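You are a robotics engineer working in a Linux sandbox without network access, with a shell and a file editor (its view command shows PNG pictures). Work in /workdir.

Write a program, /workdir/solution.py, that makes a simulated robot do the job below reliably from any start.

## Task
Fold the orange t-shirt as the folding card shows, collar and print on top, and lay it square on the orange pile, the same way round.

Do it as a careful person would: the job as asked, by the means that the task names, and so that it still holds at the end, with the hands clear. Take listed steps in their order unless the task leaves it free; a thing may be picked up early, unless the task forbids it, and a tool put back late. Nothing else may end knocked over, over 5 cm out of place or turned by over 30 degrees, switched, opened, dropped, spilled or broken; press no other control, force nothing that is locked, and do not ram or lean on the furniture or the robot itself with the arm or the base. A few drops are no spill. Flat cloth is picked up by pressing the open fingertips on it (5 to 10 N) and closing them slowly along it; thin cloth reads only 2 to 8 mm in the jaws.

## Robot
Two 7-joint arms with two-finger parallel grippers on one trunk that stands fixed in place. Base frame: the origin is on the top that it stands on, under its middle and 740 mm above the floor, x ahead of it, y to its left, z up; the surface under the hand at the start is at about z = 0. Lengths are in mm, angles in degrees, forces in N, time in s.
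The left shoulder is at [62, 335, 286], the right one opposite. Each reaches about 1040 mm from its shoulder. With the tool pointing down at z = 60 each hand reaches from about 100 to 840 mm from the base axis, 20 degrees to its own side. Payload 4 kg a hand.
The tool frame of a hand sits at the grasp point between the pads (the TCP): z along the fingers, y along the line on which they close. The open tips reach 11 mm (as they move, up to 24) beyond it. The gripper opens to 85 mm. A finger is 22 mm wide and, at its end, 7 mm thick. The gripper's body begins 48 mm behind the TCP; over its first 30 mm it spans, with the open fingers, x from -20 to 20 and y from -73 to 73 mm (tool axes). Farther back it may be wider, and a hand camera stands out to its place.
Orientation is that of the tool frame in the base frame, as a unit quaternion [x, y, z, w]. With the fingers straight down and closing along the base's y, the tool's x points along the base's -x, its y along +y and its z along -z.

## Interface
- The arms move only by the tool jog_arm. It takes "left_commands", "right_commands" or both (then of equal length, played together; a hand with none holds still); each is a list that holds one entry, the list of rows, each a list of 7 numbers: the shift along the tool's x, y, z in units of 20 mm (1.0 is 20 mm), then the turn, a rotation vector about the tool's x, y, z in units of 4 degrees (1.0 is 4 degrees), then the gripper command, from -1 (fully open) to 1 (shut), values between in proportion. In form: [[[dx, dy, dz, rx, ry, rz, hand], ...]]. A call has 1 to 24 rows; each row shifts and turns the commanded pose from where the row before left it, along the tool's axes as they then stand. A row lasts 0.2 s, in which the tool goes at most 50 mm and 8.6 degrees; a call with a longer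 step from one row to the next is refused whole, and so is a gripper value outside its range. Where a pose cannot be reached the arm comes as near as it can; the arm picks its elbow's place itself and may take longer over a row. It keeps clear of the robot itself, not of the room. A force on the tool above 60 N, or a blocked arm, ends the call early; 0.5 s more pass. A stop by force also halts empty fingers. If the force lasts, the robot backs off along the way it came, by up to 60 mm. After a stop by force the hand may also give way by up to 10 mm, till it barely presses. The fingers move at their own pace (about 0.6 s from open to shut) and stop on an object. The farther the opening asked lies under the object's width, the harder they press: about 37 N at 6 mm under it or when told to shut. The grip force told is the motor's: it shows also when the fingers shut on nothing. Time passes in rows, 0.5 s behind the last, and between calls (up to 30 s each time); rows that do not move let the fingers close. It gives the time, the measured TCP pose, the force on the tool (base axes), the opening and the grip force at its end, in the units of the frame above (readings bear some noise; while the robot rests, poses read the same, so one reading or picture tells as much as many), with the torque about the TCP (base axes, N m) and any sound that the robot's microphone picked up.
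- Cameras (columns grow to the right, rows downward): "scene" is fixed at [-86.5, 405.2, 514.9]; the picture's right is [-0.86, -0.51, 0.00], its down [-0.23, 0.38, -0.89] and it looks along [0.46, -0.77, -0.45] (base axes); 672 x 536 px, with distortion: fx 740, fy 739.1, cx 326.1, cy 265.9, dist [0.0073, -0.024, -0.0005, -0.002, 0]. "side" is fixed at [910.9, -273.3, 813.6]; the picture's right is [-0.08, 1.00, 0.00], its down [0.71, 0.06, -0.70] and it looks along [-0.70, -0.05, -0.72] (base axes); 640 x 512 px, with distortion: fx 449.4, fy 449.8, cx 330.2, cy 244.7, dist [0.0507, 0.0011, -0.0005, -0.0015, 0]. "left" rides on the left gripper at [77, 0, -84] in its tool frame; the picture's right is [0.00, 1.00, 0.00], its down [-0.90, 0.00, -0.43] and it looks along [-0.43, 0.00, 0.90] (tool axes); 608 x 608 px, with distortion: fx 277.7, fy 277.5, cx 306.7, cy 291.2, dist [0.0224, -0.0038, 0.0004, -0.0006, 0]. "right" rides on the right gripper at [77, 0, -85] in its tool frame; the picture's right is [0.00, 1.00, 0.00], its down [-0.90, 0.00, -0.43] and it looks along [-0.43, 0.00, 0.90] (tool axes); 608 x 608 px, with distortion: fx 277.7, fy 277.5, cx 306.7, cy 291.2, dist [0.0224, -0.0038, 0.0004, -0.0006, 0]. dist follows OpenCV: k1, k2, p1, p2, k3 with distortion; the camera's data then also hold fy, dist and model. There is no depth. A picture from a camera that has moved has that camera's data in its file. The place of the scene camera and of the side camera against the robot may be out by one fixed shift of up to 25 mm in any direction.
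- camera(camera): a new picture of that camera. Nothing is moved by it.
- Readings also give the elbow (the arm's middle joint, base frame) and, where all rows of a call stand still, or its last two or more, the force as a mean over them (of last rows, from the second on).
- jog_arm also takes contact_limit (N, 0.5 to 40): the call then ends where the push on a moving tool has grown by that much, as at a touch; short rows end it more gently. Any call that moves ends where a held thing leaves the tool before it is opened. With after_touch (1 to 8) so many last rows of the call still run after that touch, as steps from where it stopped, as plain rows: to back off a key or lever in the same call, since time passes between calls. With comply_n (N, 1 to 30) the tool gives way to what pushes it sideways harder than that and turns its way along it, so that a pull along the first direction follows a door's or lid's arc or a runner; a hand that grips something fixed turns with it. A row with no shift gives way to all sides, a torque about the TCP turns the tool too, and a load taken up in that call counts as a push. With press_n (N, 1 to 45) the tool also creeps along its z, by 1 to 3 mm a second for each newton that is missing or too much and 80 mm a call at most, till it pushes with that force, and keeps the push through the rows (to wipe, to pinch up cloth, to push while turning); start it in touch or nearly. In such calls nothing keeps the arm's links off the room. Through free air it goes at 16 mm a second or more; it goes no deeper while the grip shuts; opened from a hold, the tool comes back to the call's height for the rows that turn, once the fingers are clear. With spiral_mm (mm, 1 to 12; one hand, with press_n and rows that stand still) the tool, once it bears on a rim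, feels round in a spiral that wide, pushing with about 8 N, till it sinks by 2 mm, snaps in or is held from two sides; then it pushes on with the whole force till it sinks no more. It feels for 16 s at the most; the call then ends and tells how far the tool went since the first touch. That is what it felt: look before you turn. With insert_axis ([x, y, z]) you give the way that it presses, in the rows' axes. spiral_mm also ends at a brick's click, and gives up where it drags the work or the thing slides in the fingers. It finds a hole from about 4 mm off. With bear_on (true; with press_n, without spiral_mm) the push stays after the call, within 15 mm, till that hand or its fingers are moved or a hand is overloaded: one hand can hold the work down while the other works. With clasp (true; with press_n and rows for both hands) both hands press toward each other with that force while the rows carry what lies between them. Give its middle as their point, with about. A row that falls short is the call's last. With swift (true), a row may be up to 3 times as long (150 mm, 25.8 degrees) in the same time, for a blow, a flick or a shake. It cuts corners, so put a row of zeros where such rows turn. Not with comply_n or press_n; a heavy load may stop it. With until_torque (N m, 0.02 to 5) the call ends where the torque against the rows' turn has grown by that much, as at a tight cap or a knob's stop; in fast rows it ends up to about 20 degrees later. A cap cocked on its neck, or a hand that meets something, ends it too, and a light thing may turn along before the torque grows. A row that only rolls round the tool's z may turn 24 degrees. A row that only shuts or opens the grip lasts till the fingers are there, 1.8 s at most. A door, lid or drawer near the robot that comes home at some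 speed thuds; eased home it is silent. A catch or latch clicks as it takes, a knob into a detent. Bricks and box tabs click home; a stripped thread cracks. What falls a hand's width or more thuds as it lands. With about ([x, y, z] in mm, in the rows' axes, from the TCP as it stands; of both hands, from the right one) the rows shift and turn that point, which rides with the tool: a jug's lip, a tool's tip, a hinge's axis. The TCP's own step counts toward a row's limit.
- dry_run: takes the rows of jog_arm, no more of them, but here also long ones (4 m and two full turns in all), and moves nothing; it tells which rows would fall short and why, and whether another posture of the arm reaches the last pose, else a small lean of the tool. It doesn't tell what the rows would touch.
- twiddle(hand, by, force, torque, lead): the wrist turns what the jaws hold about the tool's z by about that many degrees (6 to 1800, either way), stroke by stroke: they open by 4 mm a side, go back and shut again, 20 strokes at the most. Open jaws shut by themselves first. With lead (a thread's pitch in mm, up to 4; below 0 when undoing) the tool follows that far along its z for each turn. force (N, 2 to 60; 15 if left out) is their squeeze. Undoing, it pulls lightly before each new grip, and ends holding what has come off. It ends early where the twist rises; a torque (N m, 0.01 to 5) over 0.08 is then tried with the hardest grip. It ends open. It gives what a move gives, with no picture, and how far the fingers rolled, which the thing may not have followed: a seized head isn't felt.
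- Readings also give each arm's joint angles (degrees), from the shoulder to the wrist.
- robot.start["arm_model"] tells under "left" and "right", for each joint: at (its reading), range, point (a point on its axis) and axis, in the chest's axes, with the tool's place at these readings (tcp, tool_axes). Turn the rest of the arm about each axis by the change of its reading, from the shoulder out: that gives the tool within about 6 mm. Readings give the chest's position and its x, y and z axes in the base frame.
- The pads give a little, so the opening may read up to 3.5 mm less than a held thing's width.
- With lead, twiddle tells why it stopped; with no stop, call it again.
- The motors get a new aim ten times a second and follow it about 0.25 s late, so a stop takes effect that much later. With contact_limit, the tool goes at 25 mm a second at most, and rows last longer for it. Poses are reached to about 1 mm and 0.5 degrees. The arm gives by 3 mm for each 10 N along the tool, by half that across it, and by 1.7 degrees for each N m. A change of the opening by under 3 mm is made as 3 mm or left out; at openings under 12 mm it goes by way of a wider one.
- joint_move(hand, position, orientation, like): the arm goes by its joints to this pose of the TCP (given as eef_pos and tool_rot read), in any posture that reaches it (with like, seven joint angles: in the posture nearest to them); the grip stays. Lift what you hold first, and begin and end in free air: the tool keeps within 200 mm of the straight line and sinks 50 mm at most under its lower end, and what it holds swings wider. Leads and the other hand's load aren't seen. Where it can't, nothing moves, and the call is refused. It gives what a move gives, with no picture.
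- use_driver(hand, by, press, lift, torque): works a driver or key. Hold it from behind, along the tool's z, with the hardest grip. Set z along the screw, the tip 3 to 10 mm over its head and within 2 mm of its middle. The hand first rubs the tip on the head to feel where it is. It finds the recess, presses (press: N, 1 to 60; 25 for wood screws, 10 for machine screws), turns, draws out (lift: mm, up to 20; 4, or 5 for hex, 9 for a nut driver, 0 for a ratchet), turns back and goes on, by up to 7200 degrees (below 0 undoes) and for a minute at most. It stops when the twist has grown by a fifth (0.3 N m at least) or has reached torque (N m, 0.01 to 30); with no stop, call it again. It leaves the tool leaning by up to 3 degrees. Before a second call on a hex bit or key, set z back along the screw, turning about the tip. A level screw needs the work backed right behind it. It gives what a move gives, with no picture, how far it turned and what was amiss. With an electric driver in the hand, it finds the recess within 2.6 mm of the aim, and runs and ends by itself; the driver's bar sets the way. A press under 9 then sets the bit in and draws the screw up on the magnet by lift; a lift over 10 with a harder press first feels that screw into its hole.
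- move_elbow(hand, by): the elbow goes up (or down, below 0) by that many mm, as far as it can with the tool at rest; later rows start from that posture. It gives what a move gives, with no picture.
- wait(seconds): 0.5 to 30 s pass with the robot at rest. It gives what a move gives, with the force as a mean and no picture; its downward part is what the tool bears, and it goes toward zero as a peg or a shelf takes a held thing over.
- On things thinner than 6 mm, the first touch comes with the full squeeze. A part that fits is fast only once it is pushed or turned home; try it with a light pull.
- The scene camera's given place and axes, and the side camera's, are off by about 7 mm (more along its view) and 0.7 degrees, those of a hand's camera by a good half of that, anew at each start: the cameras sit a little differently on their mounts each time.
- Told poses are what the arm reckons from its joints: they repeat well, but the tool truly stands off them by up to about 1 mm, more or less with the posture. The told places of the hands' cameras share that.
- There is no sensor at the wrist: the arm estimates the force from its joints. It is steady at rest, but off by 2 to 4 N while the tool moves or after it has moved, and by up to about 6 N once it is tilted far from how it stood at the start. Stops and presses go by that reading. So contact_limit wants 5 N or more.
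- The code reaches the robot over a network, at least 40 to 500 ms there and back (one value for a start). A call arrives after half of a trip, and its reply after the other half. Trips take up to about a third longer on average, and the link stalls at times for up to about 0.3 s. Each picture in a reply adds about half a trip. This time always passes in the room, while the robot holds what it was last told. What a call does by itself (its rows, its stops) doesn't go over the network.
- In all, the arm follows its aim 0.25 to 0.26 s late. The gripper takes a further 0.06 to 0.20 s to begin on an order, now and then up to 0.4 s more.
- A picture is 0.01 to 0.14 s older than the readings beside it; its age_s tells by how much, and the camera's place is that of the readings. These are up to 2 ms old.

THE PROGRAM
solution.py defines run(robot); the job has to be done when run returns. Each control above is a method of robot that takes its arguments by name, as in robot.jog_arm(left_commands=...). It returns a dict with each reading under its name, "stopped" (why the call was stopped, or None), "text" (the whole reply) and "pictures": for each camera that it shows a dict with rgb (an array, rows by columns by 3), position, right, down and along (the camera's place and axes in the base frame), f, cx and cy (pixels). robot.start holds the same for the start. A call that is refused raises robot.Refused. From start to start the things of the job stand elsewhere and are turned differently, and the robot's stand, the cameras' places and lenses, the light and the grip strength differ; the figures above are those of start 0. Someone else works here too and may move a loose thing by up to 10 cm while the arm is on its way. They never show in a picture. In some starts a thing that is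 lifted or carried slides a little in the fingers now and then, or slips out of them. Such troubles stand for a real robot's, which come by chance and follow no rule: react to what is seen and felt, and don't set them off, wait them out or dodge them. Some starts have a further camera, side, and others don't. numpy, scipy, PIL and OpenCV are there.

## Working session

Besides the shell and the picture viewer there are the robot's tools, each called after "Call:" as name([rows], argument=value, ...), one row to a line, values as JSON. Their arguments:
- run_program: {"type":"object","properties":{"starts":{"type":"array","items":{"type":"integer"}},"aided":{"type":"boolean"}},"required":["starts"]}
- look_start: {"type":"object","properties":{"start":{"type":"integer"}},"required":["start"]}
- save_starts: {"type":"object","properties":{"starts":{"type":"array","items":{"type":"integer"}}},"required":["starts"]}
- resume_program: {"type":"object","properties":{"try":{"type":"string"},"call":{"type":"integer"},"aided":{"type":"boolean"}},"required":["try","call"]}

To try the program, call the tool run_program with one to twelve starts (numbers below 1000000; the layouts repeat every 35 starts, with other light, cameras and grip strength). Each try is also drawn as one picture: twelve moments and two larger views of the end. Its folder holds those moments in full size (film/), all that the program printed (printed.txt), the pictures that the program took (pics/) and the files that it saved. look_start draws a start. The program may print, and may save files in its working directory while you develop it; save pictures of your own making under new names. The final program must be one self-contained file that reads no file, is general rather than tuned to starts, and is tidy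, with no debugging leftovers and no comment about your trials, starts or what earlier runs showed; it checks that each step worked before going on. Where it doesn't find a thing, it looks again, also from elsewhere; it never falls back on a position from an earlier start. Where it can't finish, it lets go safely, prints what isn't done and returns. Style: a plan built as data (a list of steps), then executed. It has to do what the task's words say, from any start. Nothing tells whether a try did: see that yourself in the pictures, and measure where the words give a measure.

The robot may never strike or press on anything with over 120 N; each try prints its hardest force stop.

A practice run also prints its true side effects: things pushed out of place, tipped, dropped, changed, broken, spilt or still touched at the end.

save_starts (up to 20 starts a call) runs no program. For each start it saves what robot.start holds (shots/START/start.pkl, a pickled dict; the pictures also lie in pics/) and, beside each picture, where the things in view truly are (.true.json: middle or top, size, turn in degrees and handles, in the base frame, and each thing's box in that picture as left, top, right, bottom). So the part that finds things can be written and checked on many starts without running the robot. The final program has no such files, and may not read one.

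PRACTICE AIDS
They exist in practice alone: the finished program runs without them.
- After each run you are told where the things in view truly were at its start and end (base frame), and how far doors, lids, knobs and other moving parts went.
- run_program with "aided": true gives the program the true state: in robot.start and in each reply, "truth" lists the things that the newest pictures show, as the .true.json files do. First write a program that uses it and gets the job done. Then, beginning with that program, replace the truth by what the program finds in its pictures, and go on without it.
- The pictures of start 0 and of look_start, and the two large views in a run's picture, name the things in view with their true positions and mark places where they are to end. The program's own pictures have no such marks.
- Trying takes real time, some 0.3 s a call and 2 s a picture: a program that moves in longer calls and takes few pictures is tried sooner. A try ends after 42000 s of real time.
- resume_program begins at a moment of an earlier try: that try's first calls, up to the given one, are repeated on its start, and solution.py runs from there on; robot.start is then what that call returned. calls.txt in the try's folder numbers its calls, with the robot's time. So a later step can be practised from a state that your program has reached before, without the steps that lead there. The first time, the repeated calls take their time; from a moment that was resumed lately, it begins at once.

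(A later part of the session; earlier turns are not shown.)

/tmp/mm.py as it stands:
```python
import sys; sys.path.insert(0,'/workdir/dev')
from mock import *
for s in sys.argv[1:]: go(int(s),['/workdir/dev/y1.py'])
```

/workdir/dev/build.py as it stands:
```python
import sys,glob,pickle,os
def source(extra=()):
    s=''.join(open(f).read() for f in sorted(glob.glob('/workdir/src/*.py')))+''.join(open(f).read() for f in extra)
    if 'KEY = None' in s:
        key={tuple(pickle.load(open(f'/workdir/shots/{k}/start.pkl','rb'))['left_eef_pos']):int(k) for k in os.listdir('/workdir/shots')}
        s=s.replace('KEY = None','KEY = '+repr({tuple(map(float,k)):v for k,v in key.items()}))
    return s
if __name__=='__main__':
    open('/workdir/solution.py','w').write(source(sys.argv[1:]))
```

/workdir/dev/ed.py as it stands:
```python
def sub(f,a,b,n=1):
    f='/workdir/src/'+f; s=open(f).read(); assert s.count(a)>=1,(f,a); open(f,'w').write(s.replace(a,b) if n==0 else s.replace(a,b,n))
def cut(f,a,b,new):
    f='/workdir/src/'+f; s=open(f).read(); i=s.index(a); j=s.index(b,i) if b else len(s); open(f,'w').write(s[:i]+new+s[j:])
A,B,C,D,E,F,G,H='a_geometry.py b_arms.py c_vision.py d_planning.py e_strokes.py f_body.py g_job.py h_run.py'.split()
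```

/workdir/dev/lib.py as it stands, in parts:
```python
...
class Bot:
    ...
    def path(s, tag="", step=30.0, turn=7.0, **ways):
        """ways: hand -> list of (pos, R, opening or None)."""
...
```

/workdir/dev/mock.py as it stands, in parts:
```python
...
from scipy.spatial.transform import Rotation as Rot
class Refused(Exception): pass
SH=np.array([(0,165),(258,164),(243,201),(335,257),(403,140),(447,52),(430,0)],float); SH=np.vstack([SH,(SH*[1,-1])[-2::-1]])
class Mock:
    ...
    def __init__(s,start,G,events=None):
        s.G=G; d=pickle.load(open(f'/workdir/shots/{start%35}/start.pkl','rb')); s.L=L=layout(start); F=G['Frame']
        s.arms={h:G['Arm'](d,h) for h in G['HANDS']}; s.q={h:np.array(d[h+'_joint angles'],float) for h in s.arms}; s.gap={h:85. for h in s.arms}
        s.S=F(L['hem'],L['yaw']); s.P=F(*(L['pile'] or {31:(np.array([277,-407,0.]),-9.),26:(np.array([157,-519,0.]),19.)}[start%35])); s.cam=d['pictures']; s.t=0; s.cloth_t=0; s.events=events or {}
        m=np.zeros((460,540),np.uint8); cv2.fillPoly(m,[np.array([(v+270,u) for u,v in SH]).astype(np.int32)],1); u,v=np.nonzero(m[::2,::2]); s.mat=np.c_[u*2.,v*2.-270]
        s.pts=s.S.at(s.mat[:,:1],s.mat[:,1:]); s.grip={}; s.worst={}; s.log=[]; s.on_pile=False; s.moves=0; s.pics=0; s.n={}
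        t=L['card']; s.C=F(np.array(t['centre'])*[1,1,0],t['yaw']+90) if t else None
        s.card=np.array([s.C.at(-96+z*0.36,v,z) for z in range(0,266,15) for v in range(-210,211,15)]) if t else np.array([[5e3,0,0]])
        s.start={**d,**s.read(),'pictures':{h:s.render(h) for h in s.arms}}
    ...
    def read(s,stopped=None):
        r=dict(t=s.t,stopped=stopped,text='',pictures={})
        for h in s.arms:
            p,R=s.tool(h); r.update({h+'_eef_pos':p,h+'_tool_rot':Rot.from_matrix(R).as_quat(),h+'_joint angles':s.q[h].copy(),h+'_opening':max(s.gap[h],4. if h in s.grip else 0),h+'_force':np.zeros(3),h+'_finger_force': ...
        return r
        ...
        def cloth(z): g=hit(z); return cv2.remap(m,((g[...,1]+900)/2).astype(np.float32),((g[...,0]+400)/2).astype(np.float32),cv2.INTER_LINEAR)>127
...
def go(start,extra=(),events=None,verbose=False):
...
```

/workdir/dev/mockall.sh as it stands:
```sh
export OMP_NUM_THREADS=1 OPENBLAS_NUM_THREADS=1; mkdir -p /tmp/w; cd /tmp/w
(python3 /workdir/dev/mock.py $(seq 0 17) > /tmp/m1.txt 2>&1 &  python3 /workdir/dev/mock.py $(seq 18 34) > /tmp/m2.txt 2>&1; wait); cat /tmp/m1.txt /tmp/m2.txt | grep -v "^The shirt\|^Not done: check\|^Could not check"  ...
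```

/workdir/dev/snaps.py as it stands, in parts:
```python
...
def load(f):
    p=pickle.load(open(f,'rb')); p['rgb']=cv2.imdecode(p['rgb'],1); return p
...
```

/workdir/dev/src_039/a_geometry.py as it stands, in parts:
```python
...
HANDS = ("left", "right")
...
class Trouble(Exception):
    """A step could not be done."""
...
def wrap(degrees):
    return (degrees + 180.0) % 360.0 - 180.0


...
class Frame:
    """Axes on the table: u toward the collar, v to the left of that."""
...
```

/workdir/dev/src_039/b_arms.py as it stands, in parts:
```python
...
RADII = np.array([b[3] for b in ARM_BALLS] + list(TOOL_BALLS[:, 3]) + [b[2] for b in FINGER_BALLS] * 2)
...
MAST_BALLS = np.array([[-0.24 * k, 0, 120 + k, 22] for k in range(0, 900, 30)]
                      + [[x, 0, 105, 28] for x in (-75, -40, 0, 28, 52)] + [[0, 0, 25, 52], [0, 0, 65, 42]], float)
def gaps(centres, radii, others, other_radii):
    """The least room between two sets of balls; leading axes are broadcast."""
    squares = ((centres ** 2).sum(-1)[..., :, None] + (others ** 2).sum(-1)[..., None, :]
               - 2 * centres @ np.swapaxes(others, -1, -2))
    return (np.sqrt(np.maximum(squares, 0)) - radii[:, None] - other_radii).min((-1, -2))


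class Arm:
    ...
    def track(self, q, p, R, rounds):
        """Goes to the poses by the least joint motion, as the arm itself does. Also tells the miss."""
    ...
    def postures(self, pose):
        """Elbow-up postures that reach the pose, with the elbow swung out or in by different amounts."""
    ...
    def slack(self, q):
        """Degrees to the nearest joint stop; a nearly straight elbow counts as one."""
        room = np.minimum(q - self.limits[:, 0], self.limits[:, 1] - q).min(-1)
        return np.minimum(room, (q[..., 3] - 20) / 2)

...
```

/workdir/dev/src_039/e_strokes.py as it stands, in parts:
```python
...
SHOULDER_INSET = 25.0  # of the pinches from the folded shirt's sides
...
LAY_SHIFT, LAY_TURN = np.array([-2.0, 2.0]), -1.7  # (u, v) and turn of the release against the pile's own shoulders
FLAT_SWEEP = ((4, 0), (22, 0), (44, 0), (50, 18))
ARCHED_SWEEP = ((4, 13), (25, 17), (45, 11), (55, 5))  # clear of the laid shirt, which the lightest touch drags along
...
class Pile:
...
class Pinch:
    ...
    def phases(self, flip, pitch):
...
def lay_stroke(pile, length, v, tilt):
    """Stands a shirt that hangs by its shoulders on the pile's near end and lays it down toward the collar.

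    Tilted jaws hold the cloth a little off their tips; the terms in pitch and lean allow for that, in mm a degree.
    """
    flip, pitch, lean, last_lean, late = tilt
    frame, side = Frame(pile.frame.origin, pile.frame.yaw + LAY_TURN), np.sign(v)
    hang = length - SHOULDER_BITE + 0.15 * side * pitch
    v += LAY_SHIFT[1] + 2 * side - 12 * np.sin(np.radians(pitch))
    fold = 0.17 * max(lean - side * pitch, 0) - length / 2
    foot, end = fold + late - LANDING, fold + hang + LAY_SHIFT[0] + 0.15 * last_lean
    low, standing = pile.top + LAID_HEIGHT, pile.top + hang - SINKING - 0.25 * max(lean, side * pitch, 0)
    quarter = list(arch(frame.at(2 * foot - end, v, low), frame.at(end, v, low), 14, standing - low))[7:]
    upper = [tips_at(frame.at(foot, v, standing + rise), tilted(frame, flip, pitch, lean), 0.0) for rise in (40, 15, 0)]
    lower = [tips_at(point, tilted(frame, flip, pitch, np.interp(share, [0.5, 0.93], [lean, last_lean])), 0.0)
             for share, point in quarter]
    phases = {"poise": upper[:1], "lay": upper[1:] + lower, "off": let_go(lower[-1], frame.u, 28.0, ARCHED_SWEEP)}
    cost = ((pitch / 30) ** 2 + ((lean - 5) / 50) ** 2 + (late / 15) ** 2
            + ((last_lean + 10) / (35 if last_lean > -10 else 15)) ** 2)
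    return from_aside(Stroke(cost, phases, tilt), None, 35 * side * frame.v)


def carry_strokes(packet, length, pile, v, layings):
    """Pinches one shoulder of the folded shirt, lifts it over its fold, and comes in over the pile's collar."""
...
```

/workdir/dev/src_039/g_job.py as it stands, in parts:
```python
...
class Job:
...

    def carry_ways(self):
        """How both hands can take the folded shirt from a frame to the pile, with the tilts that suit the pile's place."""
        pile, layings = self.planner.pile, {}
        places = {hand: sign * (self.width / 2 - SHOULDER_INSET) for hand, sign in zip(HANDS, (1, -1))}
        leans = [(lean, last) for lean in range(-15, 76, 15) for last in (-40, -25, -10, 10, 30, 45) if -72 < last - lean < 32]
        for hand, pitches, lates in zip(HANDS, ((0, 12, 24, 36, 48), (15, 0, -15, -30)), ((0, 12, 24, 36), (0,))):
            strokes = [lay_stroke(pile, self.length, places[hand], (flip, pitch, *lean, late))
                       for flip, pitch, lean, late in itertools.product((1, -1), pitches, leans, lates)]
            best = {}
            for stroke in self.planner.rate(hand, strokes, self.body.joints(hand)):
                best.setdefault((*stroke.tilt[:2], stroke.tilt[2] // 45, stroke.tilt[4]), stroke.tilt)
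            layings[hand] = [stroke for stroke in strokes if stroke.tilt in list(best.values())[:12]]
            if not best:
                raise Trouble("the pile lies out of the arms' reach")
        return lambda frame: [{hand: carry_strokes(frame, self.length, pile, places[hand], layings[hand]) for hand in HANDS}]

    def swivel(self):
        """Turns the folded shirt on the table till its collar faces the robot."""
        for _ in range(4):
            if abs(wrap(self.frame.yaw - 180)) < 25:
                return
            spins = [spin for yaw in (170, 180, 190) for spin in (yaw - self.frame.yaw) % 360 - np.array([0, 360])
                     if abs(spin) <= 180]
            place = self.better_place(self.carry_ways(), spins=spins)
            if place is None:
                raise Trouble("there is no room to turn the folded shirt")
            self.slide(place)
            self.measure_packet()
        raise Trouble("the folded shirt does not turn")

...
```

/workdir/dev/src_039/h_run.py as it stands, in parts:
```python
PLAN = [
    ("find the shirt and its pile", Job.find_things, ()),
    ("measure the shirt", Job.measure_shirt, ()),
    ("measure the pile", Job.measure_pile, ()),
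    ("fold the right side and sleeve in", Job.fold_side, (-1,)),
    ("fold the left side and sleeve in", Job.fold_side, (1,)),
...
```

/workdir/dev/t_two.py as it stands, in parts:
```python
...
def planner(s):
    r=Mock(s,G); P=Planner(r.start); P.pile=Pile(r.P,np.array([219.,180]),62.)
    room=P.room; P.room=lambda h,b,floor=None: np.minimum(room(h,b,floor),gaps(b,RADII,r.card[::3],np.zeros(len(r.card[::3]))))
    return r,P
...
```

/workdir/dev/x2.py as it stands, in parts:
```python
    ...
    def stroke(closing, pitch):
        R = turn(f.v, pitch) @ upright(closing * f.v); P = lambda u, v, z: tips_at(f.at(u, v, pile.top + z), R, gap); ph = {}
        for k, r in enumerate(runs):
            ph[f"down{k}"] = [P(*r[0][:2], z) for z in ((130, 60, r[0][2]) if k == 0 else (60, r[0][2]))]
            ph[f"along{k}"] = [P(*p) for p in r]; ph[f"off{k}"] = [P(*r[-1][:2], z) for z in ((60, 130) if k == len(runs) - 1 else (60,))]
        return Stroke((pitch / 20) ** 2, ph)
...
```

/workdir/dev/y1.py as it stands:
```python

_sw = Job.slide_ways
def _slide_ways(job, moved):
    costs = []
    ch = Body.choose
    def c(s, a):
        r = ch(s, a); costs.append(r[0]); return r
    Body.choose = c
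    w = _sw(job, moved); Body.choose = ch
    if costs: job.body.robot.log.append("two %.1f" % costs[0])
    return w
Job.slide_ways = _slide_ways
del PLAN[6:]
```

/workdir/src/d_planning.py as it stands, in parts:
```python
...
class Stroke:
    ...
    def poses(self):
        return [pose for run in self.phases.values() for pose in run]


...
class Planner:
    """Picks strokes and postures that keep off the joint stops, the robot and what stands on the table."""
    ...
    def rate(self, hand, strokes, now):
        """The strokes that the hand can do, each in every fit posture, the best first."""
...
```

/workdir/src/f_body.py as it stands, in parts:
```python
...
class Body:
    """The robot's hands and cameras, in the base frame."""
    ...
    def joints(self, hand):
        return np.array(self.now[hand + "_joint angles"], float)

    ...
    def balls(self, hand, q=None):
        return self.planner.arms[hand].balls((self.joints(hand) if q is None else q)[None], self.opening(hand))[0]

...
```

```bash
cd /workdir; python3 - <<'EOF'
import sys; sys.path.insert(0,'dev')
from ed import *
sub(G,'for lean in range(-15, 76, 15)','for lean in range(-15, 91, 15)')
sub(G,'((0, 12, 24, 36, 48), (15, 0, -15, -30))','(range(0, 49, 6), (15, 0, -15, -30))')
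sub(G,'''                best.setdefault((*stroke.tilt[:2], stroke.tilt[2] // 45, stroke.tilt[4]), stroke.tilt)
''','''                flip, pitch, lean, _, late = stroke.tilt
                best.setdefault((flip, pitch // 12, lean // 45, late), stroke.tilt)
''')
sub(E,'((lean - 5) / 50) ** 2 + (late / 15) ** 2','((lean - 5) / 50) ** 2 + (max(lean - 75, 0) / 10) ** 2 + (late / 15) ** 2')
EOF
python3 dev/build.py dev/dbg.py; cat > dev/y2.py <<'EOF'

_carry = Job.carry
def _c(job, strokes):
    job.body.robot.log.append(" ".join(",".join(map(str, s.tilt)) + ":%.0f" % s.cost for s in strokes.values())); return _carry(job, strokes)
Job.carry = _c
del PLAN[9:]
EOF
sed 's/y1/y2/' /tmp/mm.py > /tmp/mm3.py; export OMP_NUM_THREADS=1 OPENBLAS_NUM_THREADS=1; cd /tmp/w; (python3 /tmp/mm3.py 26 2 8 31 > /tmp/m1.txt 2>&1 & python3 /tmp/mm3.py 0 1 20 27 > /tmp/m2.txt 2>&1; wait); cat /tmp/m1.txt /tmp/m2.txt | grep -v "^The shirt" | sed "s/'//g; s/fold2; /F/g; s/, joint)/J/g; s/, jog)//g; s/: (/ /g; s/slide /s/g; s/ cloth.*cpu//"
```

```text
26 FFsl 107 -10; Fsr 100 -152; 1,12,75,10,36:16 1,0,0,-10,0:1; laid [2. 7.] {arms 14, card 51, mast 28, slack 2} t 185 38
2 FFFsr 40 -162; 1,36,60,-10,36:13 1,0,15,-10,0:1; laid [0. 1.] {arms 15, card 54, mast 25, slack 2} t 178 37
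8 FFFsr 0 -158; 1,48,75,10,24:10 1,0,15,-10,0:1; laid [4. 3.] {arms 13, card 67, mast 38, slack 3} t 157 32
31 FFsl 96 20; Fsr 60 159; -1,24,15,-10,0:1 1,0,0,10,0:1; laid [-3. -0.] {arms 13, card 85, mast 24, slack 7} t 170 46
0 FFsl 116 -10; Fsr 72 -147; -1,36,60,-10,12:4 1,0,15,-10,0:0; laid [1. 1.] {arms 12, card 91, mast 11, slack 7} t 175 39
1 FFFsr 0 174; -1,36,-15,-25,0:3 1,0,0,-10,0:0; laid [-3.  1.] {arms 13, card 4370, mast 29, slack 4} t 157 34
20 Fsl 114 20; FFsr 57 131; 1,30,60,10,0:3 1,0,0,-10,0:1; laid [1. 5.] {arms 14, card 4279, mast 66J, slack 6} t 164 42
27 Fsl 132 -10; FFsr 57 132; 1,6,45,10,0:1 1,0,0,-10,0:1; laid [0. 6.] {arms 13, card 14, mast 38, slack 7J} t 157 47
```

```bash
cd /workdir; python3 - <<'EOF'
s=open('dev/mock.py').read()
s=s.replace("d=pickle.load(open(f'/workdir/shots/{start%35}/start.pkl','rb'))","d=pickle.load(open(f'/workdir/shots/{OVER.get(\"stand\",start%35)}/start.pkl','rb'))").replace("class Refused","OVER={}\nclass Refused").replace("; s.cam=d['pictures']","; s.P=F(s.P.origin+OVER.get('pile',0),s.P.yaw+1); s.cam=d['pictures']")
open('dev/mock.py','w').write(s)
EOF
cat > dev/y3.py <<'EOF'

_ready = Body.get_ready
def _r(s, alternatives):
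    ways = alternatives[0].get("left")
    if ways and ways[0].tilt:
        best = {}
        for x in s.planner.rate("left", ways, s.joints("left")): best.setdefault(x.tilt, x)
        names = [n for n, run in ways[0].phases.items() for _ in run]
        def where(x):
            room = s.planner.room("left", x.balls); return "%.0f(room %.0f %s%d)" % (x.cost, room.min(), names[room.argmin()], room.argmin() - names.index(names[room.argmin()]))
        print(*[",".join(map(str, t)) + ":" + (where(best[t]) if t in best else "-") for t in dict.fromkeys(w.tilt for w in ways)])
    return _ready(s, alternatives)
Body.get_ready = _r
EOF
cat > /tmp/mm4.py <<'EOF'
import sys; sys.path.insert(0,'/workdir/dev')
from mock import *
for d in ((-3,-7,0),(-10,-13,0)):
    OVER.update(stand=376,pile=np.array(d)); go(int(sys.argv[1]),['/workdir/dev/y2.py','/workdir/dev/y3.py'])
EOF
cat > /tmp/go4.sh <<'EOF'
export OMP_NUM_THREADS=1 OPENBLAS_NUM_THREADS=1; cd /tmp/w; (python3 /tmp/mm4.py 26 > /tmp/m1.txt 2>&1 & python3 /tmp/mm4.py 2 > /tmp/m2.txt 2>&1; wait); cat /tmp/m1.txt /tmp/m2.txt | grep -v "^The shirt\|^Not done" | sed "s/'//g; s/fold2; /F/g; s/, joint)/J/g; s/, jog)//g; s/: (/ /g; s/slide /s/g; s/ cloth.*cpu//"
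EOF
bash /tmp/go4.sh
```

```text
1,18,90,30,36:19(room -1 poise0)
26 FFsl 128 -0; Fsr 100 -162; 1,18,90,30,36:19 1,0,0,-10,0:1; laid [6. 8.] {arms 13, card 51, mast 28, slack 7J} t 187 38
Could not bring the collar round: the pile lies out of the arms reach.
26 FFsl 128 -0; fold2 {arms 13, card 51, mast 28, slack 7J} t 144 29
1,30,45,-10,36:- 1,30,60,-10,12:- 1,30,60,-10,24:- 1,36,60,-10,36:13(room 11 lay1) 1,36,75,10,12:15(room 1 poise0) 1,36,75,10,24:13(room 10 poise0) 1,48,75,10,36:17(room -2 poise0) 1,48,90,30,36:19(room 5 poise0)
2 FFFsr 40 -162; 1,36,60,-10,36:13 1,0,15,-10,0:1; laid [1. 1.] {arms 15, card 54, mast 25, slack 2} t 173 32
1,30,45,-10,36:- 1,30,60,-10,12:- 1,30,60,-10,24:- 1,36,60,-10,36:14(room 8 lay0) 1,36,75,10,24:15(room 8 poise0) 1,48,90,30,36:21(room -1 poise0)
2 FFFsr 40 -162; 1,36,60,-10,36:14 1,0,15,-10,0:1; laid [1. 1.] {arms 15, card 54, mast 25, slack 2} t 174 35
```

```bash
cd /workdir; export OMP_NUM_THREADS=1; cat > /tmp/f5.py <<'EOF'
import sys; sys.path.insert(0,'/workdir/dev')
from t_map2 import *
st=pickle.load(open('/workdir/shots/376/start.pkl','rb')); r=Mock(26,G); P=Planner(st); pile=P.pile=Pile(Frame(r.P.origin+[-10,-13,0],r.P.yaw),np.array([219.,180]),63.)
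A=P.arms['left']; col=P.arms['right'].column; print(col.round().tolist())
for t in [(1,p,l,30,late) for l,late in ((75,36),(90,36),(75,50)) for p in (12,18,24)]:
    s=lay_stroke(pile,240,70,t); out=[]
    for k in (0,2,6,9,13):
        po=s.poses[k]; q0=A.postures(po); q,miss=A.track(q0,np.tile(po.p,(len(q0),1)),np.tile(po.R,(len(q0),1,1)),14); q=wrap(q); B=A.balls(q,0.)
        m=gaps(B,RADII,MAST_BALLS[:,:3],MAST_BALLS[:,3]); c=gaps(B,RADII,col[:,:3],col[:,3]+6); sl=A.slack(q); ro=P.room('left',B); j=np.argmax(np.minimum(ro,2.5*sl)-10*miss)
        out.append('m%.0f c%.0f r%.0f s%.0f e%.0f'%(m[j],c[j],ro[j],sl[j],q[j,3]))
    print(t[1:],' | '.join(out))
EOF
python3 /tmp/f5.py
```

```text
[[60.0, -330.0, 20.0, 50.0], [60.0, -330.0, 65.0, 50.0], [60.0, -330.0, 110.0, 50.0], [60.0, -330.0, 155.0, 50.0], [60.0, -330.0, 200.0, 50.0], [60.0, -330.0, 245.0, 50.0], [60.0, -330.0, 286.0, 68.0]]
(12, 75, 30, 36) m176 c6 r6 s5 e31 | m132 c14 r14 s7 e33 | m138 c64 r64 s4 e28 | m118 c89 r63 s6 e31 | m134 c106 r86 s4 e29
(18, 75, 30, 36) m190 c-8 r-8 s13 e47 | m144 c1 r1 s14 e48 | m121 c55 r55 s13 e46 | m100 c83 r62 s14 e48 | m113 c101 r85 s13 e46
(24, 75, 30, 36) m111 c-22 r-22 s20 e59 | m172 c-11 r-11 s20 e59 | m137 c47 r47 s19 e58 | m89 c76 r60 s20 e59 | m102 c95 r83 s19 e58
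(12, 90, 30, 36) m139 c17 r17 s6 e32 | m138 c29 r29 s5 e30 | m145 c75 r75 s4 e29 | m120 c91 r63 s6 e31 | m135 c108 r87 s4 e29
(18, 90, 30, 36) m214 c3 r3 s13 e46 | m201 c15 r15 s12 e44 | m132 c66 r66 s13 e46 | m101 c85 r62 s14 e48 | m115 c102 r86 s13 e46
(24, 90, 30, 36) m174 c-11 r-11 s18 e57 | m209 c0 r0 s18 e57 | m122 c58 r58 s19 e58 | m90 c78 r61 s20 e59 | m103 c97 r84 s19 e58
(12, 75, 30, 50) m140 c15 r15 s6 e32 | m137 c22 r22 s6 e33 | m139 c68 r68 s4 e28 | m118 c89 r63 s6 e31 | m134 c106 r86 s4 e29
(18, 75, 30, 50) m214 c1 r1 s13 e46 | m170 c9 r9 s14 e47 | m123 c59 r59 s13 e45 | m100 c83 r62 s14 e48 | m113 c101 r85 s13 e46
(24, 75, 30, 50) m224 c-13 r-13 s18 e57 | m231 c-3 r-3 s19 e57 | m111 c50 r50 s19 e58 | m89 c76 r60 s20 e59 | m102 c95 r83 s19 e58
```

```bash
cd /workdir; python3 - <<'EOF'
import sys; sys.path.insert(0,'dev')
from ed import *
cut(G,'    def carry_ways(self):','    def swivel(self):','''    def layings(self, hand, v):
        """Differently tilted ways for a hand to lay its shoulder on the pile; where room is tight, finer steps are tried."""
        pile, (pitches, lates), rated, best = self.planner.pile, LAY_TILTS[hand], [], {}
        for step in (0, 6, 3, 9):
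            strokes = [lay_stroke(pile, self.length, v, (flip, pitch + step, *leans, late))
                       for flip, pitch, leans, late in itertools.product((1, -1), pitches, LAY_LEANS, lates)]
            rated += [(stroke.cost, stroke.tilt) for stroke in self.planner.rate(hand, strokes, self.body.joints(hand))]
            if rated and min(rated)[0] < 5:
                break
        if not rated:
            raise Trouble("the pile lies out of the arms' reach")
        for _, tilt in sorted(rated):
            flip, pitch, lean, _, late = tilt
            best.setdefault((flip, pitch // 6, lean // 45, late), tilt)
        return [lay_stroke(pile, self.length, v, tilt) for tilt in list(best.values())[:14]]

    def carry_ways(self):
        """How both hands can take the folded shirt from a frame to the pile."""
        pile = self.planner.pile
        places = {hand: sign * (self.width / 2 - SHOULDER_INSET) for hand, sign in zip(HANDS, (1, -1))}
        layings = {hand: self.layings(hand, places[hand]) for hand in HANDS}
        return lambda frame: [{hand: carry_strokes(frame, self.length, pile, places[hand], layings[hand]) for hand in HANDS}]

''')
sub(E,'''FLAT_SWEEP = ''','''LAY_TILTS = {"left": ((0, 12, 24, 36, 48), (0, 12, 24, 36)),  # pitches, and how much farther on the fold may land
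             "right": ((15, 0, -15, -30), (0,))}
LAY_LEANS = [(first, last) for first in range(-15, 91, 15) for last in (-40, -25, -10, 10, 30, 45) if -72 < last - first < 32]
FLAT_SWEEP = ''')
EOF
bash /tmp/go4.sh | sed 's/room //g; s/poise/p/g'; python3 dev/build.py dev/dbg.py
```

```text
1,15,75,10,36:16(-2 p0) 1,15,90,30,24:17(-2 p0) 1,15,90,30,36:17(6 p0) 1,18,90,30,36:19(-1 p0)
26 FFsl 128 -0; Fsr 100 -162; 1,15,75,10,36:16 1,0,0,-10,0:1; laid [3. 6.] {arms 13, card 51, mast 28, slack 6} t 187 51
1,15,90,30,36:18(2 p0)
26 FFsl 128 -0; Fsr 100 -162; 1,15,90,30,36:18 1,0,0,-10,0:1; laid [6. 8.] {arms 13, card 51, mast 28, slack 6} t 188 49
1,33,60,-10,24:- 1,36,75,10,24:13(10 p0) 1,36,60,-10,36:13(11 lay1) 1,30,60,-10,12:- 1,36,75,10,12:15(1 p0) 1,33,60,-10,36:- 1,42,75,10,36:12(11 p0) 1,42,75,10,24:13(-1 p0) 1,48,75,10,36:17(-2 p0) 1,27,30,-10,36:- 1,45,90,30,36:19(12 p0) 1,48,90,30,36:19(5 p0) 1,45,90,30,24:19(0 p0)
2 FFFsr 40 -162; 1,42,75,10,36:12 1,0,15,-10,0:1; laid [4. 3.] {arms 15, card 54, mast 25, slack 2} t 172 46
1,33,60,-10,24:- 1,36,75,10,24:15(8 p0) 1,36,60,-10,36:14(8 lay0) 1,33,60,-10,36:- 1,42,75,10,36:14(6 p0) 1,30,60,-10,12:- 1,45,90,30,36:20(7 p0) 1,48,90,30,36:21(-1 p0)
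2 FFFsr 40 -162; 1,36,60,-10,36:14 1,0,15,-10,0:1; laid [1. 1.] {arms 15, card 54, mast 25, slack 2} t 174 49
```

Call:
run_program(starts=[376,411,446,481,387,422,393,428], aided=true)

```text
start 376: the program ran to its end; ended at 395 s after 137 calls; force stops 0; side effects: none; picture: runs/041_start376/film.png
truly, at the start (base frame, mm): orange t-shirt middle [333.0, -84.0, 2.0], its own corners (two of the hem, then the upper outer ends) [[80.0, -215.0, 2.0], [128.0, 114.0, 2.0], [483.0, 149.0, 3.0], [410.0, -350.0, 3.0]], the middle of its top edge [534.0, -113.0, 2.0], 100% lying open; folding card middle [589.0, -565.0, 133.0], turned -94.0 degrees; folded orange t-shirt middle [157.0, -519.0, 52.0], turned -71.0 degrees; folded orange t-shirt middle [161.0, -514.0, 31.0], turned -70.0 degrees; tissue carton middle [630.0, 370.0, 40.0], turned -95.0 degrees; folded orange t-shirt middle [158.0, -520.0, 10.0], turned -72.0 degrees
truly, at the end (base frame, mm): orange t-shirt middle [153.0, -521.0, 75.0], its own corners (two of the hem, then the upper outer ends) [[226.0, -454.0, 71.0], [241.0, -525.0, 72.0], [173.0, -456.0, 72.0], [189.0, -566.0, 77.0]], the middle of its top edge [255.0, -483.0, 67.0], 26% lying open; folded orange t-shirt middle [157.0, -519.0, 52.0], turned -71.0 degrees; folded orange t-shirt middle [161.0, -514.0, 31.0], turned -70.0 degrees; folded orange t-shirt middle [158.0, -520.0, 10.0], turned -72.0 degrees
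The shirt lies folded on its pile.

start 411: the program ran to its end; ended at 373 s after 137 calls; force stops 0; side effects: none; picture: runs/041_start411/film.png
truly, at the start (base frame, mm): orange t-shirt middle [333.0, -84.0, 2.0], its own corners (two of the hem, then the upper outer ends) [[80.0, -215.0, 2.0], [128.0, 114.0, 2.0], [483.0, 149.0, 3.0], [410.0, -350.0, 3.0]], the middle of its top edge [534.0, -113.0, 2.0], 100% lying open; folding card middle [589.0, -565.0, 133.0], turned -94.0 degrees; folded orange t-shirt middle [157.0, -519.0, 52.0], turned -71.0 degrees; folded orange t-shirt middle [161.0, -514.0, 31.0], turned -70.0 degrees; folded orange t-shirt middle [158.0, -520.0, 10.0], turned -72.0 degrees
truly, at the end (base frame, mm): orange t-shirt middle [147.0, -522.0, 74.0], its own corners (two of the hem, then the upper outer ends) [[227.0, -455.0, 72.0], [239.0, -525.0, 71.0], [170.0, -478.0, 71.0], [176.0, -565.0, 77.0]], the middle of its top edge [244.0, -487.0, 70.0], 26% lying open; folded orange t-shirt middle [157.0, -519.0, 52.0], turned -71.0 degrees; folded orange t-shirt middle [161.0, -514.0, 31.0], turned -70.0 degrees; folded orange t-shirt middle [158.0, -520.0, 10.0], turned -72.0 degrees
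The shirt lies folded on its pile.

start 446: the program ran to its end; ended at 347 s after 138 calls; force stops 0; side effects: none; picture: runs/041_start446/film.png
truly, at the start (base frame, mm): orange t-shirt middle [333.0, -84.0, 2.0], its own corners (two of the hem, then the upper outer ends) [[80.0, -215.0, 2.0], [128.0, 114.0, 2.0], [483.0, 149.0, 3.0], [410.0, -350.0, 3.0]], the middle of its top edge [534.0, -113.0, 2.0], 100% lying open; folding card middle [589.0, -565.0, 133.0], turned -94.0 degrees; folded orange t-shirt middle [157.0, -519.0, 52.0], turned -71.0 degrees; tissue carton middle [630.0, 370.0, 40.0], turned -95.0 degrees; folded orange t-shirt middle [161.0, -514.0, 31.0], turned -70.0 degrees
truly, at the end (base frame, mm): orange t-shirt middle [157.0, -518.0, 74.0], its own corners (two of the hem, then the upper outer ends) [[237.0, -449.0, 72.0], [259.0, -516.0, 78.0], [163.0, -459.0, 73.0], [191.0, -562.0, 76.0]], the middle of its top edge [256.0, -498.0, 72.0], 26% lying open; folded orange t-shirt middle [157.0, -519.0, 52.0], turned -71.0 degrees; folded orange t-shirt middle [161.0, -514.0, 31.0], turned -70.0 degrees; folded orange t-shirt middle [158.0, -520.0, 10.0], turned -72.0 degrees
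The shirt lies folded on its pile.

start 481: the program ran to its end; ended at 368 s after 136 calls; force stops 0; side effects: none; picture: runs/041_start481/film.png
truly, at the start (base frame, mm): orange t-shirt middle [333.0, -84.0, 2.0], its own corners (two of the hem, then the upper outer ends) [[80.0, -215.0, 2.0], [128.0, 114.0, 2.0], [483.0, 149.0, 3.0], [410.0, -350.0, 3.0]], the middle of its top edge [534.0, -113.0, 2.0], 100% lying open; folding card middle [589.0, -565.0, 133.0], turned -94.0 degrees; tissue carton middle [630.0, 370.0, 40.0], turned -95.0 degrees; folded orange t-shirt middle [157.0, -519.0, 52.0], turned -71.0 degrees; folded orange t-shirt middle [161.0, -514.0, 31.0], turned -70.0 degrees; folded orange t-shirt middle [158.0, -520.0, 10.0], turned -72.0 degrees
truly, at the end (base frame, mm): orange t-shirt middle [149.0, -520.0, 75.0], its own corners (two of the hem, then the upper outer ends) [[232.0, -473.0, 78.0], [229.0, -528.0, 74.0], [163.0, -460.0, 76.0], [189.0, -565.0, 82.0]], the middle of its top edge [254.0, -499.0, 66.0], 25% lying open; folded orange t-shirt middle [157.0, -519.0, 52.0], turned -71.0 degrees; folded orange t-shirt middle [161.0, -514.0, 31.0], turned -70.0 degrees; folded orange t-shirt middle [158.0, -520.0, 10.0], turned -72.0 degrees
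The shirt lies folded on its pile.

start 387: the program ran to its end; ended at 363 s after 132 calls; force stops 0; side effects: none; picture: runs/041_start387/film.png
truly, at the start (base frame, mm): orange t-shirt middle [364.0, -50.0, 2.0], its own corners (two of the hem, then the upper outer ends) [[112.0, -183.0, 2.0], [157.0, 146.0, 2.0], [512.0, 184.0, 3.0], [444.0, -316.0, 3.0]], the middle of its top edge [565.0, -77.0, 2.0], 100% lying open; folding card middle [554.0, -590.0, 133.0], turned -93.0 degrees; folded orange t-shirt middle [160.0, -528.0, 52.0], turned -97.0 degrees; folded orange t-shirt middle [166.0, -529.0, 31.0], turned -96.0 degrees; tissue carton middle [630.0, 370.0, 40.0], turned -95.0 degrees; folded orange t-shirt middle [160.0, -536.0, 10.0], turned -99.0 degrees
truly, at the end (base frame, mm): orange t-shirt middle [164.0, -531.0, 73.0], its own corners (two of the hem, then the upper outer ends) [[262.0, -513.0, 72.0], [244.0, -576.0, 71.0], [201.0, -486.0, 72.0], [186.0, -584.0, 79.0]], the middle of its top edge [269.0, -554.0, 64.0], 27% lying open; folded orange t-shirt middle [160.0, -528.0, 52.0], turned -97.0 degrees; folded orange t-shirt middle [166.0, -529.0, 31.0], turned -96.0 degrees; folded orange t-shirt middle [160.0, -536.0, 10.0], turned -99.0 degrees
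The shirt lies folded on its pile.

start 422: the program ran to its end; ended at 342 s after 121 calls; force stops 0; side effects: none; picture: runs/041_start422/film.png
truly, at the start (base frame, mm): orange t-shirt middle [364.0, -50.0, 2.0], its own corners (two of the hem, then the upper outer ends) [[112.0, -183.0, 2.0], [157.0, 146.0, 2.0], [512.0, 184.0, 3.0], [444.0, -316.0, 3.0]], the middle of its top edge [565.0, -77.0, 2.0], 100% lying open; folding card middle [554.0, -590.0, 133.0], turned -93.0 degrees; tissue carton middle [630.0, 370.0, 40.0], turned -95.0 degrees; folded orange t-shirt middle [160.0, -528.0, 52.0], turned -97.0 degrees
truly, at the end (base frame, mm): orange t-shirt middle [160.0, -538.0, 74.0], its own corners (two of the hem, then the upper outer ends) [[249.0, -511.0, 78.0], [249.0, -569.0, 74.0], [196.0, -490.0, 72.0], [187.0, -589.0, 76.0]], the middle of its top edge [264.0, -548.0, 72.0], 26% lying open; folded orange t-shirt middle [160.0, -528.0, 52.0], turned -97.0 degrees; folded orange t-shirt middle [166.0, -529.0, 31.0], turned -96.0 degrees; folded orange t-shirt middle [160.0, -536.0, 10.0], turned -99.0 degrees
The shirt lies folded on its pile.

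start 393: the program ran to its end; ended at 353 s after 119 calls; force stops 0; side effects: none; picture: runs/041_start393/film.png
truly, at the start (base frame, mm): orange t-shirt middle [380.0, -46.0, 2.0], its own corners (two of the hem, then the upper outer ends) [[119.0, -162.0, 2.0], [187.0, 164.0, 2.0], [544.0, 177.0, 3.0], [441.0, -317.0, 3.0]], the middle of its top edge [579.0, -87.0, 2.0], 100% lying open; folding card middle [577.0, -629.0, 133.0], turned -87.0 degrees; folded orange t-shirt middle [188.0, -517.0, 52.0], turned -97.0 degrees; folded orange t-shirt middle [193.0, -517.0, 31.0], turned -96.0 degrees; folded orange t-shirt middle [187.0, -524.0, 10.0], turned -98.0 degrees
truly, at the end (base frame, mm): orange t-shirt middle [189.0, -518.0, 73.0], its own corners (two of the hem, then the upper outer ends) [[297.0, -494.0, 73.0], [266.0, -549.0, 74.0], [224.0, -481.0, 72.0], [206.0, -572.0, 77.0]], the middle of its top edge [288.0, -538.0, 70.0], 27% lying open; folded orange t-shirt middle [188.0, -517.0, 52.0], turned -97.0 degrees; folded orange t-shirt middle [193.0, -517.0, 31.0], turned -96.0 degrees; folded orange t-shirt middle [187.0, -524.0, 10.0], turned -98.0 degrees
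The shirt lies folded on its pile.

start 428: the program ran to its end; ended at 328 s after 123 calls; force stops 0; side effects: none; picture: runs/041_start428/film.png
truly, at the start (base frame, mm): orange t-shirt middle [380.0, -46.0, 2.0], its own corners (two of the hem, then the upper outer ends) [[119.0, -162.0, 2.0], [187.0, 164.0, 2.0], [544.0, 177.0, 3.0], [441.0, -317.0, 3.0]], the middle of its top edge [579.0, -87.0, 2.0], 100% lying open; folding card middle [577.0, -629.0, 133.0], turned -87.0 degrees; folded orange t-shirt middle [188.0, -517.0, 52.0], turned -97.0 degrees; folded orange t-shirt middle [193.0, -517.0, 31.0], turned -96.0 degrees; tissue carton middle [630.0, 370.0, 40.0], turned -95.0 degrees
truly, at the end (base frame, mm): orange t-shirt middle [186.0, -519.0, 73.0], its own corners (two of the hem, then the upper outer ends) [[289.0, -493.0, 72.0], [271.0, -561.0, 74.0], [214.0, -480.0, 73.0], [209.0, -567.0, 79.0]], the middle of its top edge [279.0, -541.0, 69.0], 26% lying open; folded orange t-shirt middle [188.0, -517.0, 52.0], turned -97.0 degrees; folded orange t-shirt middle [193.0, -517.0, 31.0], turned -96.0 degrees; folded orange t-shirt middle [187.0, -524.0, 10.0], turned -98.0 degrees
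The shirt lies folded on its pile.
```

```bash
cd /workdir; export OMP_NUM_THREADS=1; python3 dev/build.py; md5sum solution.py; cp solution.py dev/final_042.py; cp -r src dev/src_042; python3 dev/res.py 041 end | sed 's/contra.*STACK/S/; s/necks.*corn//'; grep -h "TROUBLE\|SHORT" runs/041_*/log.txt | cut -c1-90 | sort | uniq -c; python3 dev/fin.py 041 4 | tr '\n' ';'
```

```text
a44643687a71b7c58ab0b491c8dde489  solution.py
376 pk [239,186] top 40.0 ['1,15,90,30,24', '1,0,0,-10,0'] S [-4.  3.] [ 4. -1.] [ 3. -1.] -2.3 1.43
    tops [101]  [[-103,-90],[-87,82],[92,-88],[95,90]] hem [86,77] neck [104,2]
387 pk [242,190] top 32.0 ['1,42,75,10,24', '1,0,15,-10,0'] S [-8.  6.] [15.  5.] [15. -5.] -3.4 1.50
    tops [94]  [[-94,-92],[-85,93],[103,-88],[103,85]] hem [99,89] neck [111,-13]
393 pk [238,188] top 34.0 ['1,42,75,10,12', '1,0,15,-10,0'] S [-8.  8.] [9. 5.] [ 9. -1.] -2.5 1.42
    tops [96]  [[-98,-87],[-90,98],[97,-91],[104,89]] hem [105,81] neck [102,-9]
411 pk [235,191] top 32.0 ['1,15,75,10,36', '1,0,15,-10,0'] S [4. 9.] [-6. 11.] [-5.  6.] -3.9 1.35
    tops [100]  [[-115,-83],[-79,101],[84,-97],[91,91]] hem [87,76] neck [93,2]
422 pk [240,187] top 34.0 ['1,42,75,10,24', '1,0,0,-10,0'] S [-7. 11.] [ 4. -4.] [  8. -14.] 0.4 1.36
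    tops [98]  [[-89,-106],[-91,76],[107,-90],[93,85]] hem [86,93] neck [106,-7]
428 pk [239,190] top 31.0 ['1,42,75,10,12', '1,0,15,-10,0'] S [-7.  6.] [5. 1.] [ 8. -7.] -1.6 1.29
    tops [95]  [[-99,-94],[-95,92],[100,-92],[98,89]] hem [97,88] neck [93,-13]
446 pk [238,190] top 33.0 ['1,15,75,10,36', '1,0,0,-10,0'] S [-7.  5.] [3. 7.] [ 6. -2.] -5.4 1.31
    tops [102]  [[-99,-85],[-73,100],[100,-94],[99,93]] hem [98,97] neck [100,-12]
481 pk [241,180] top 40.0 ['1,15,75,10,36', '1,0,45,-10,0'] S [-0.  3.] [5. 4.] [4. 0.] -7.2 1.44
    tops [100]  [[-106,-81],[-82,91],[85,-87],[91,90]] hem [86,65] neck [98,-13]
      3   TROUBLE the robot refused: it found no way there; nothing moved
      1 [92] dry SHORT left hand would fall short: row 15 (row 15: the arm would meet the other ar
      1 [93] dry SHORT left hand would fall short: row 15, 16 (row 15: the arm would meet the othe
      1 [94] dry SHORT left hand would fall short: row 15, 16 (row 15: the arm would meet the othe
376 outline [219. 184.] skew -1.4;387 outline [224. 186.] skew -2.2;393 outline [222. 193.] skew -1.5;411 outline [215. 196.] skew -2.8;422 outline [218. 190.] skew 3.4;428 outline [218. 186.] skew 0.3;446 outline [217. 192.] skew -3.7;481 outline [226. 186.] skew -5.9;
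```

View /workdir/view/fin041.png

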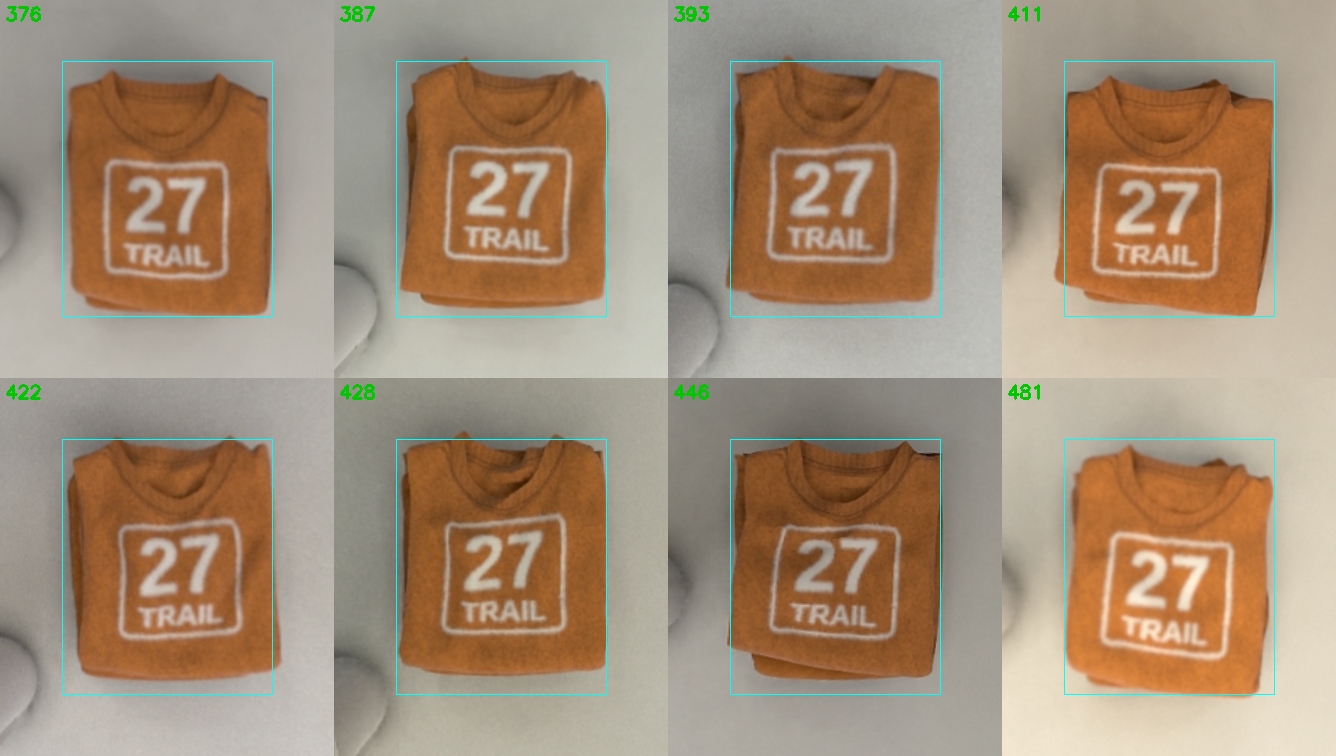

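```bash
cd /workdir; grep -o "SHORT.*" runs/041_*/log.txt | grep -o "start[0-9]*\|short by [0-9.]* mm" | tr '\n' ' '; echo; python3 - <<'EOF'
import sys; sys.path.insert(0,'dev')
from ed import *
sub(E,' + (max(lean - 75, 0) / 10) ** 2 + (late / 15) ** 2',' + (late / 13) ** 2')
EOF
python3 dev/build.py; md5sum solution.py; cp solution.py dev/final_042.py; rm -r dev/src_042; cp -r src dev/src_042; grep -c "pickle\|truth\|open(" solution.py; export OMP_NUM_THREADS=1 OPENBLAS_NUM_THREADS=1; cd /tmp/w; (python3 /tmp/mm3.py 26 8 > /tmp/m1.txt 2>&1 & python3 /tmp/mm3.py 2 0 > /tmp/m2.txt 2>&1; wait); cat /tmp/m1.txt /tmp/m2.txt | grep -v "^The shirt" | sed "s/'//g; s/fold2; /F/g; s/, joint)/J/g; s/, jog)//g; s/: (/ /g; s/slide /s/g; s/ cloth.*cpu//"
```

```text
start411 short by 7.0 mm start411 short by 4.0 mm start446 short by 6.0 mm 
72f29356d9f65c8b6c58235befd88247  solution.py
0
26 FFsl 107 -10; Fsr 82 -152; 1,15,90,30,24:16 1,0,15,-10,0:1; laid [6. 7.] {arms 15, card 51, mast 28, slack 7J} t 184 49
8 FFFsr 40 -158; 1,42,75,10,24:10 1,0,15,-10,0:1; laid [4. 3.] {arms 13, card 67, mast 38, slack 3} t 157 46
2 FFFsr 40 -162; 1,36,75,10,24:14 1,0,15,-10,0:1; laid [3. 3.] {arms 15, card 54, mast 25, slack 2} t 178 48
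0 FFsl 116 -10; Fsr 72 -147; -1,36,60,-10,12:4 1,0,15,-10,0:0; laid [1. 1.] {arms 12, card 92, mast 11, slack 7} t 175 34
```

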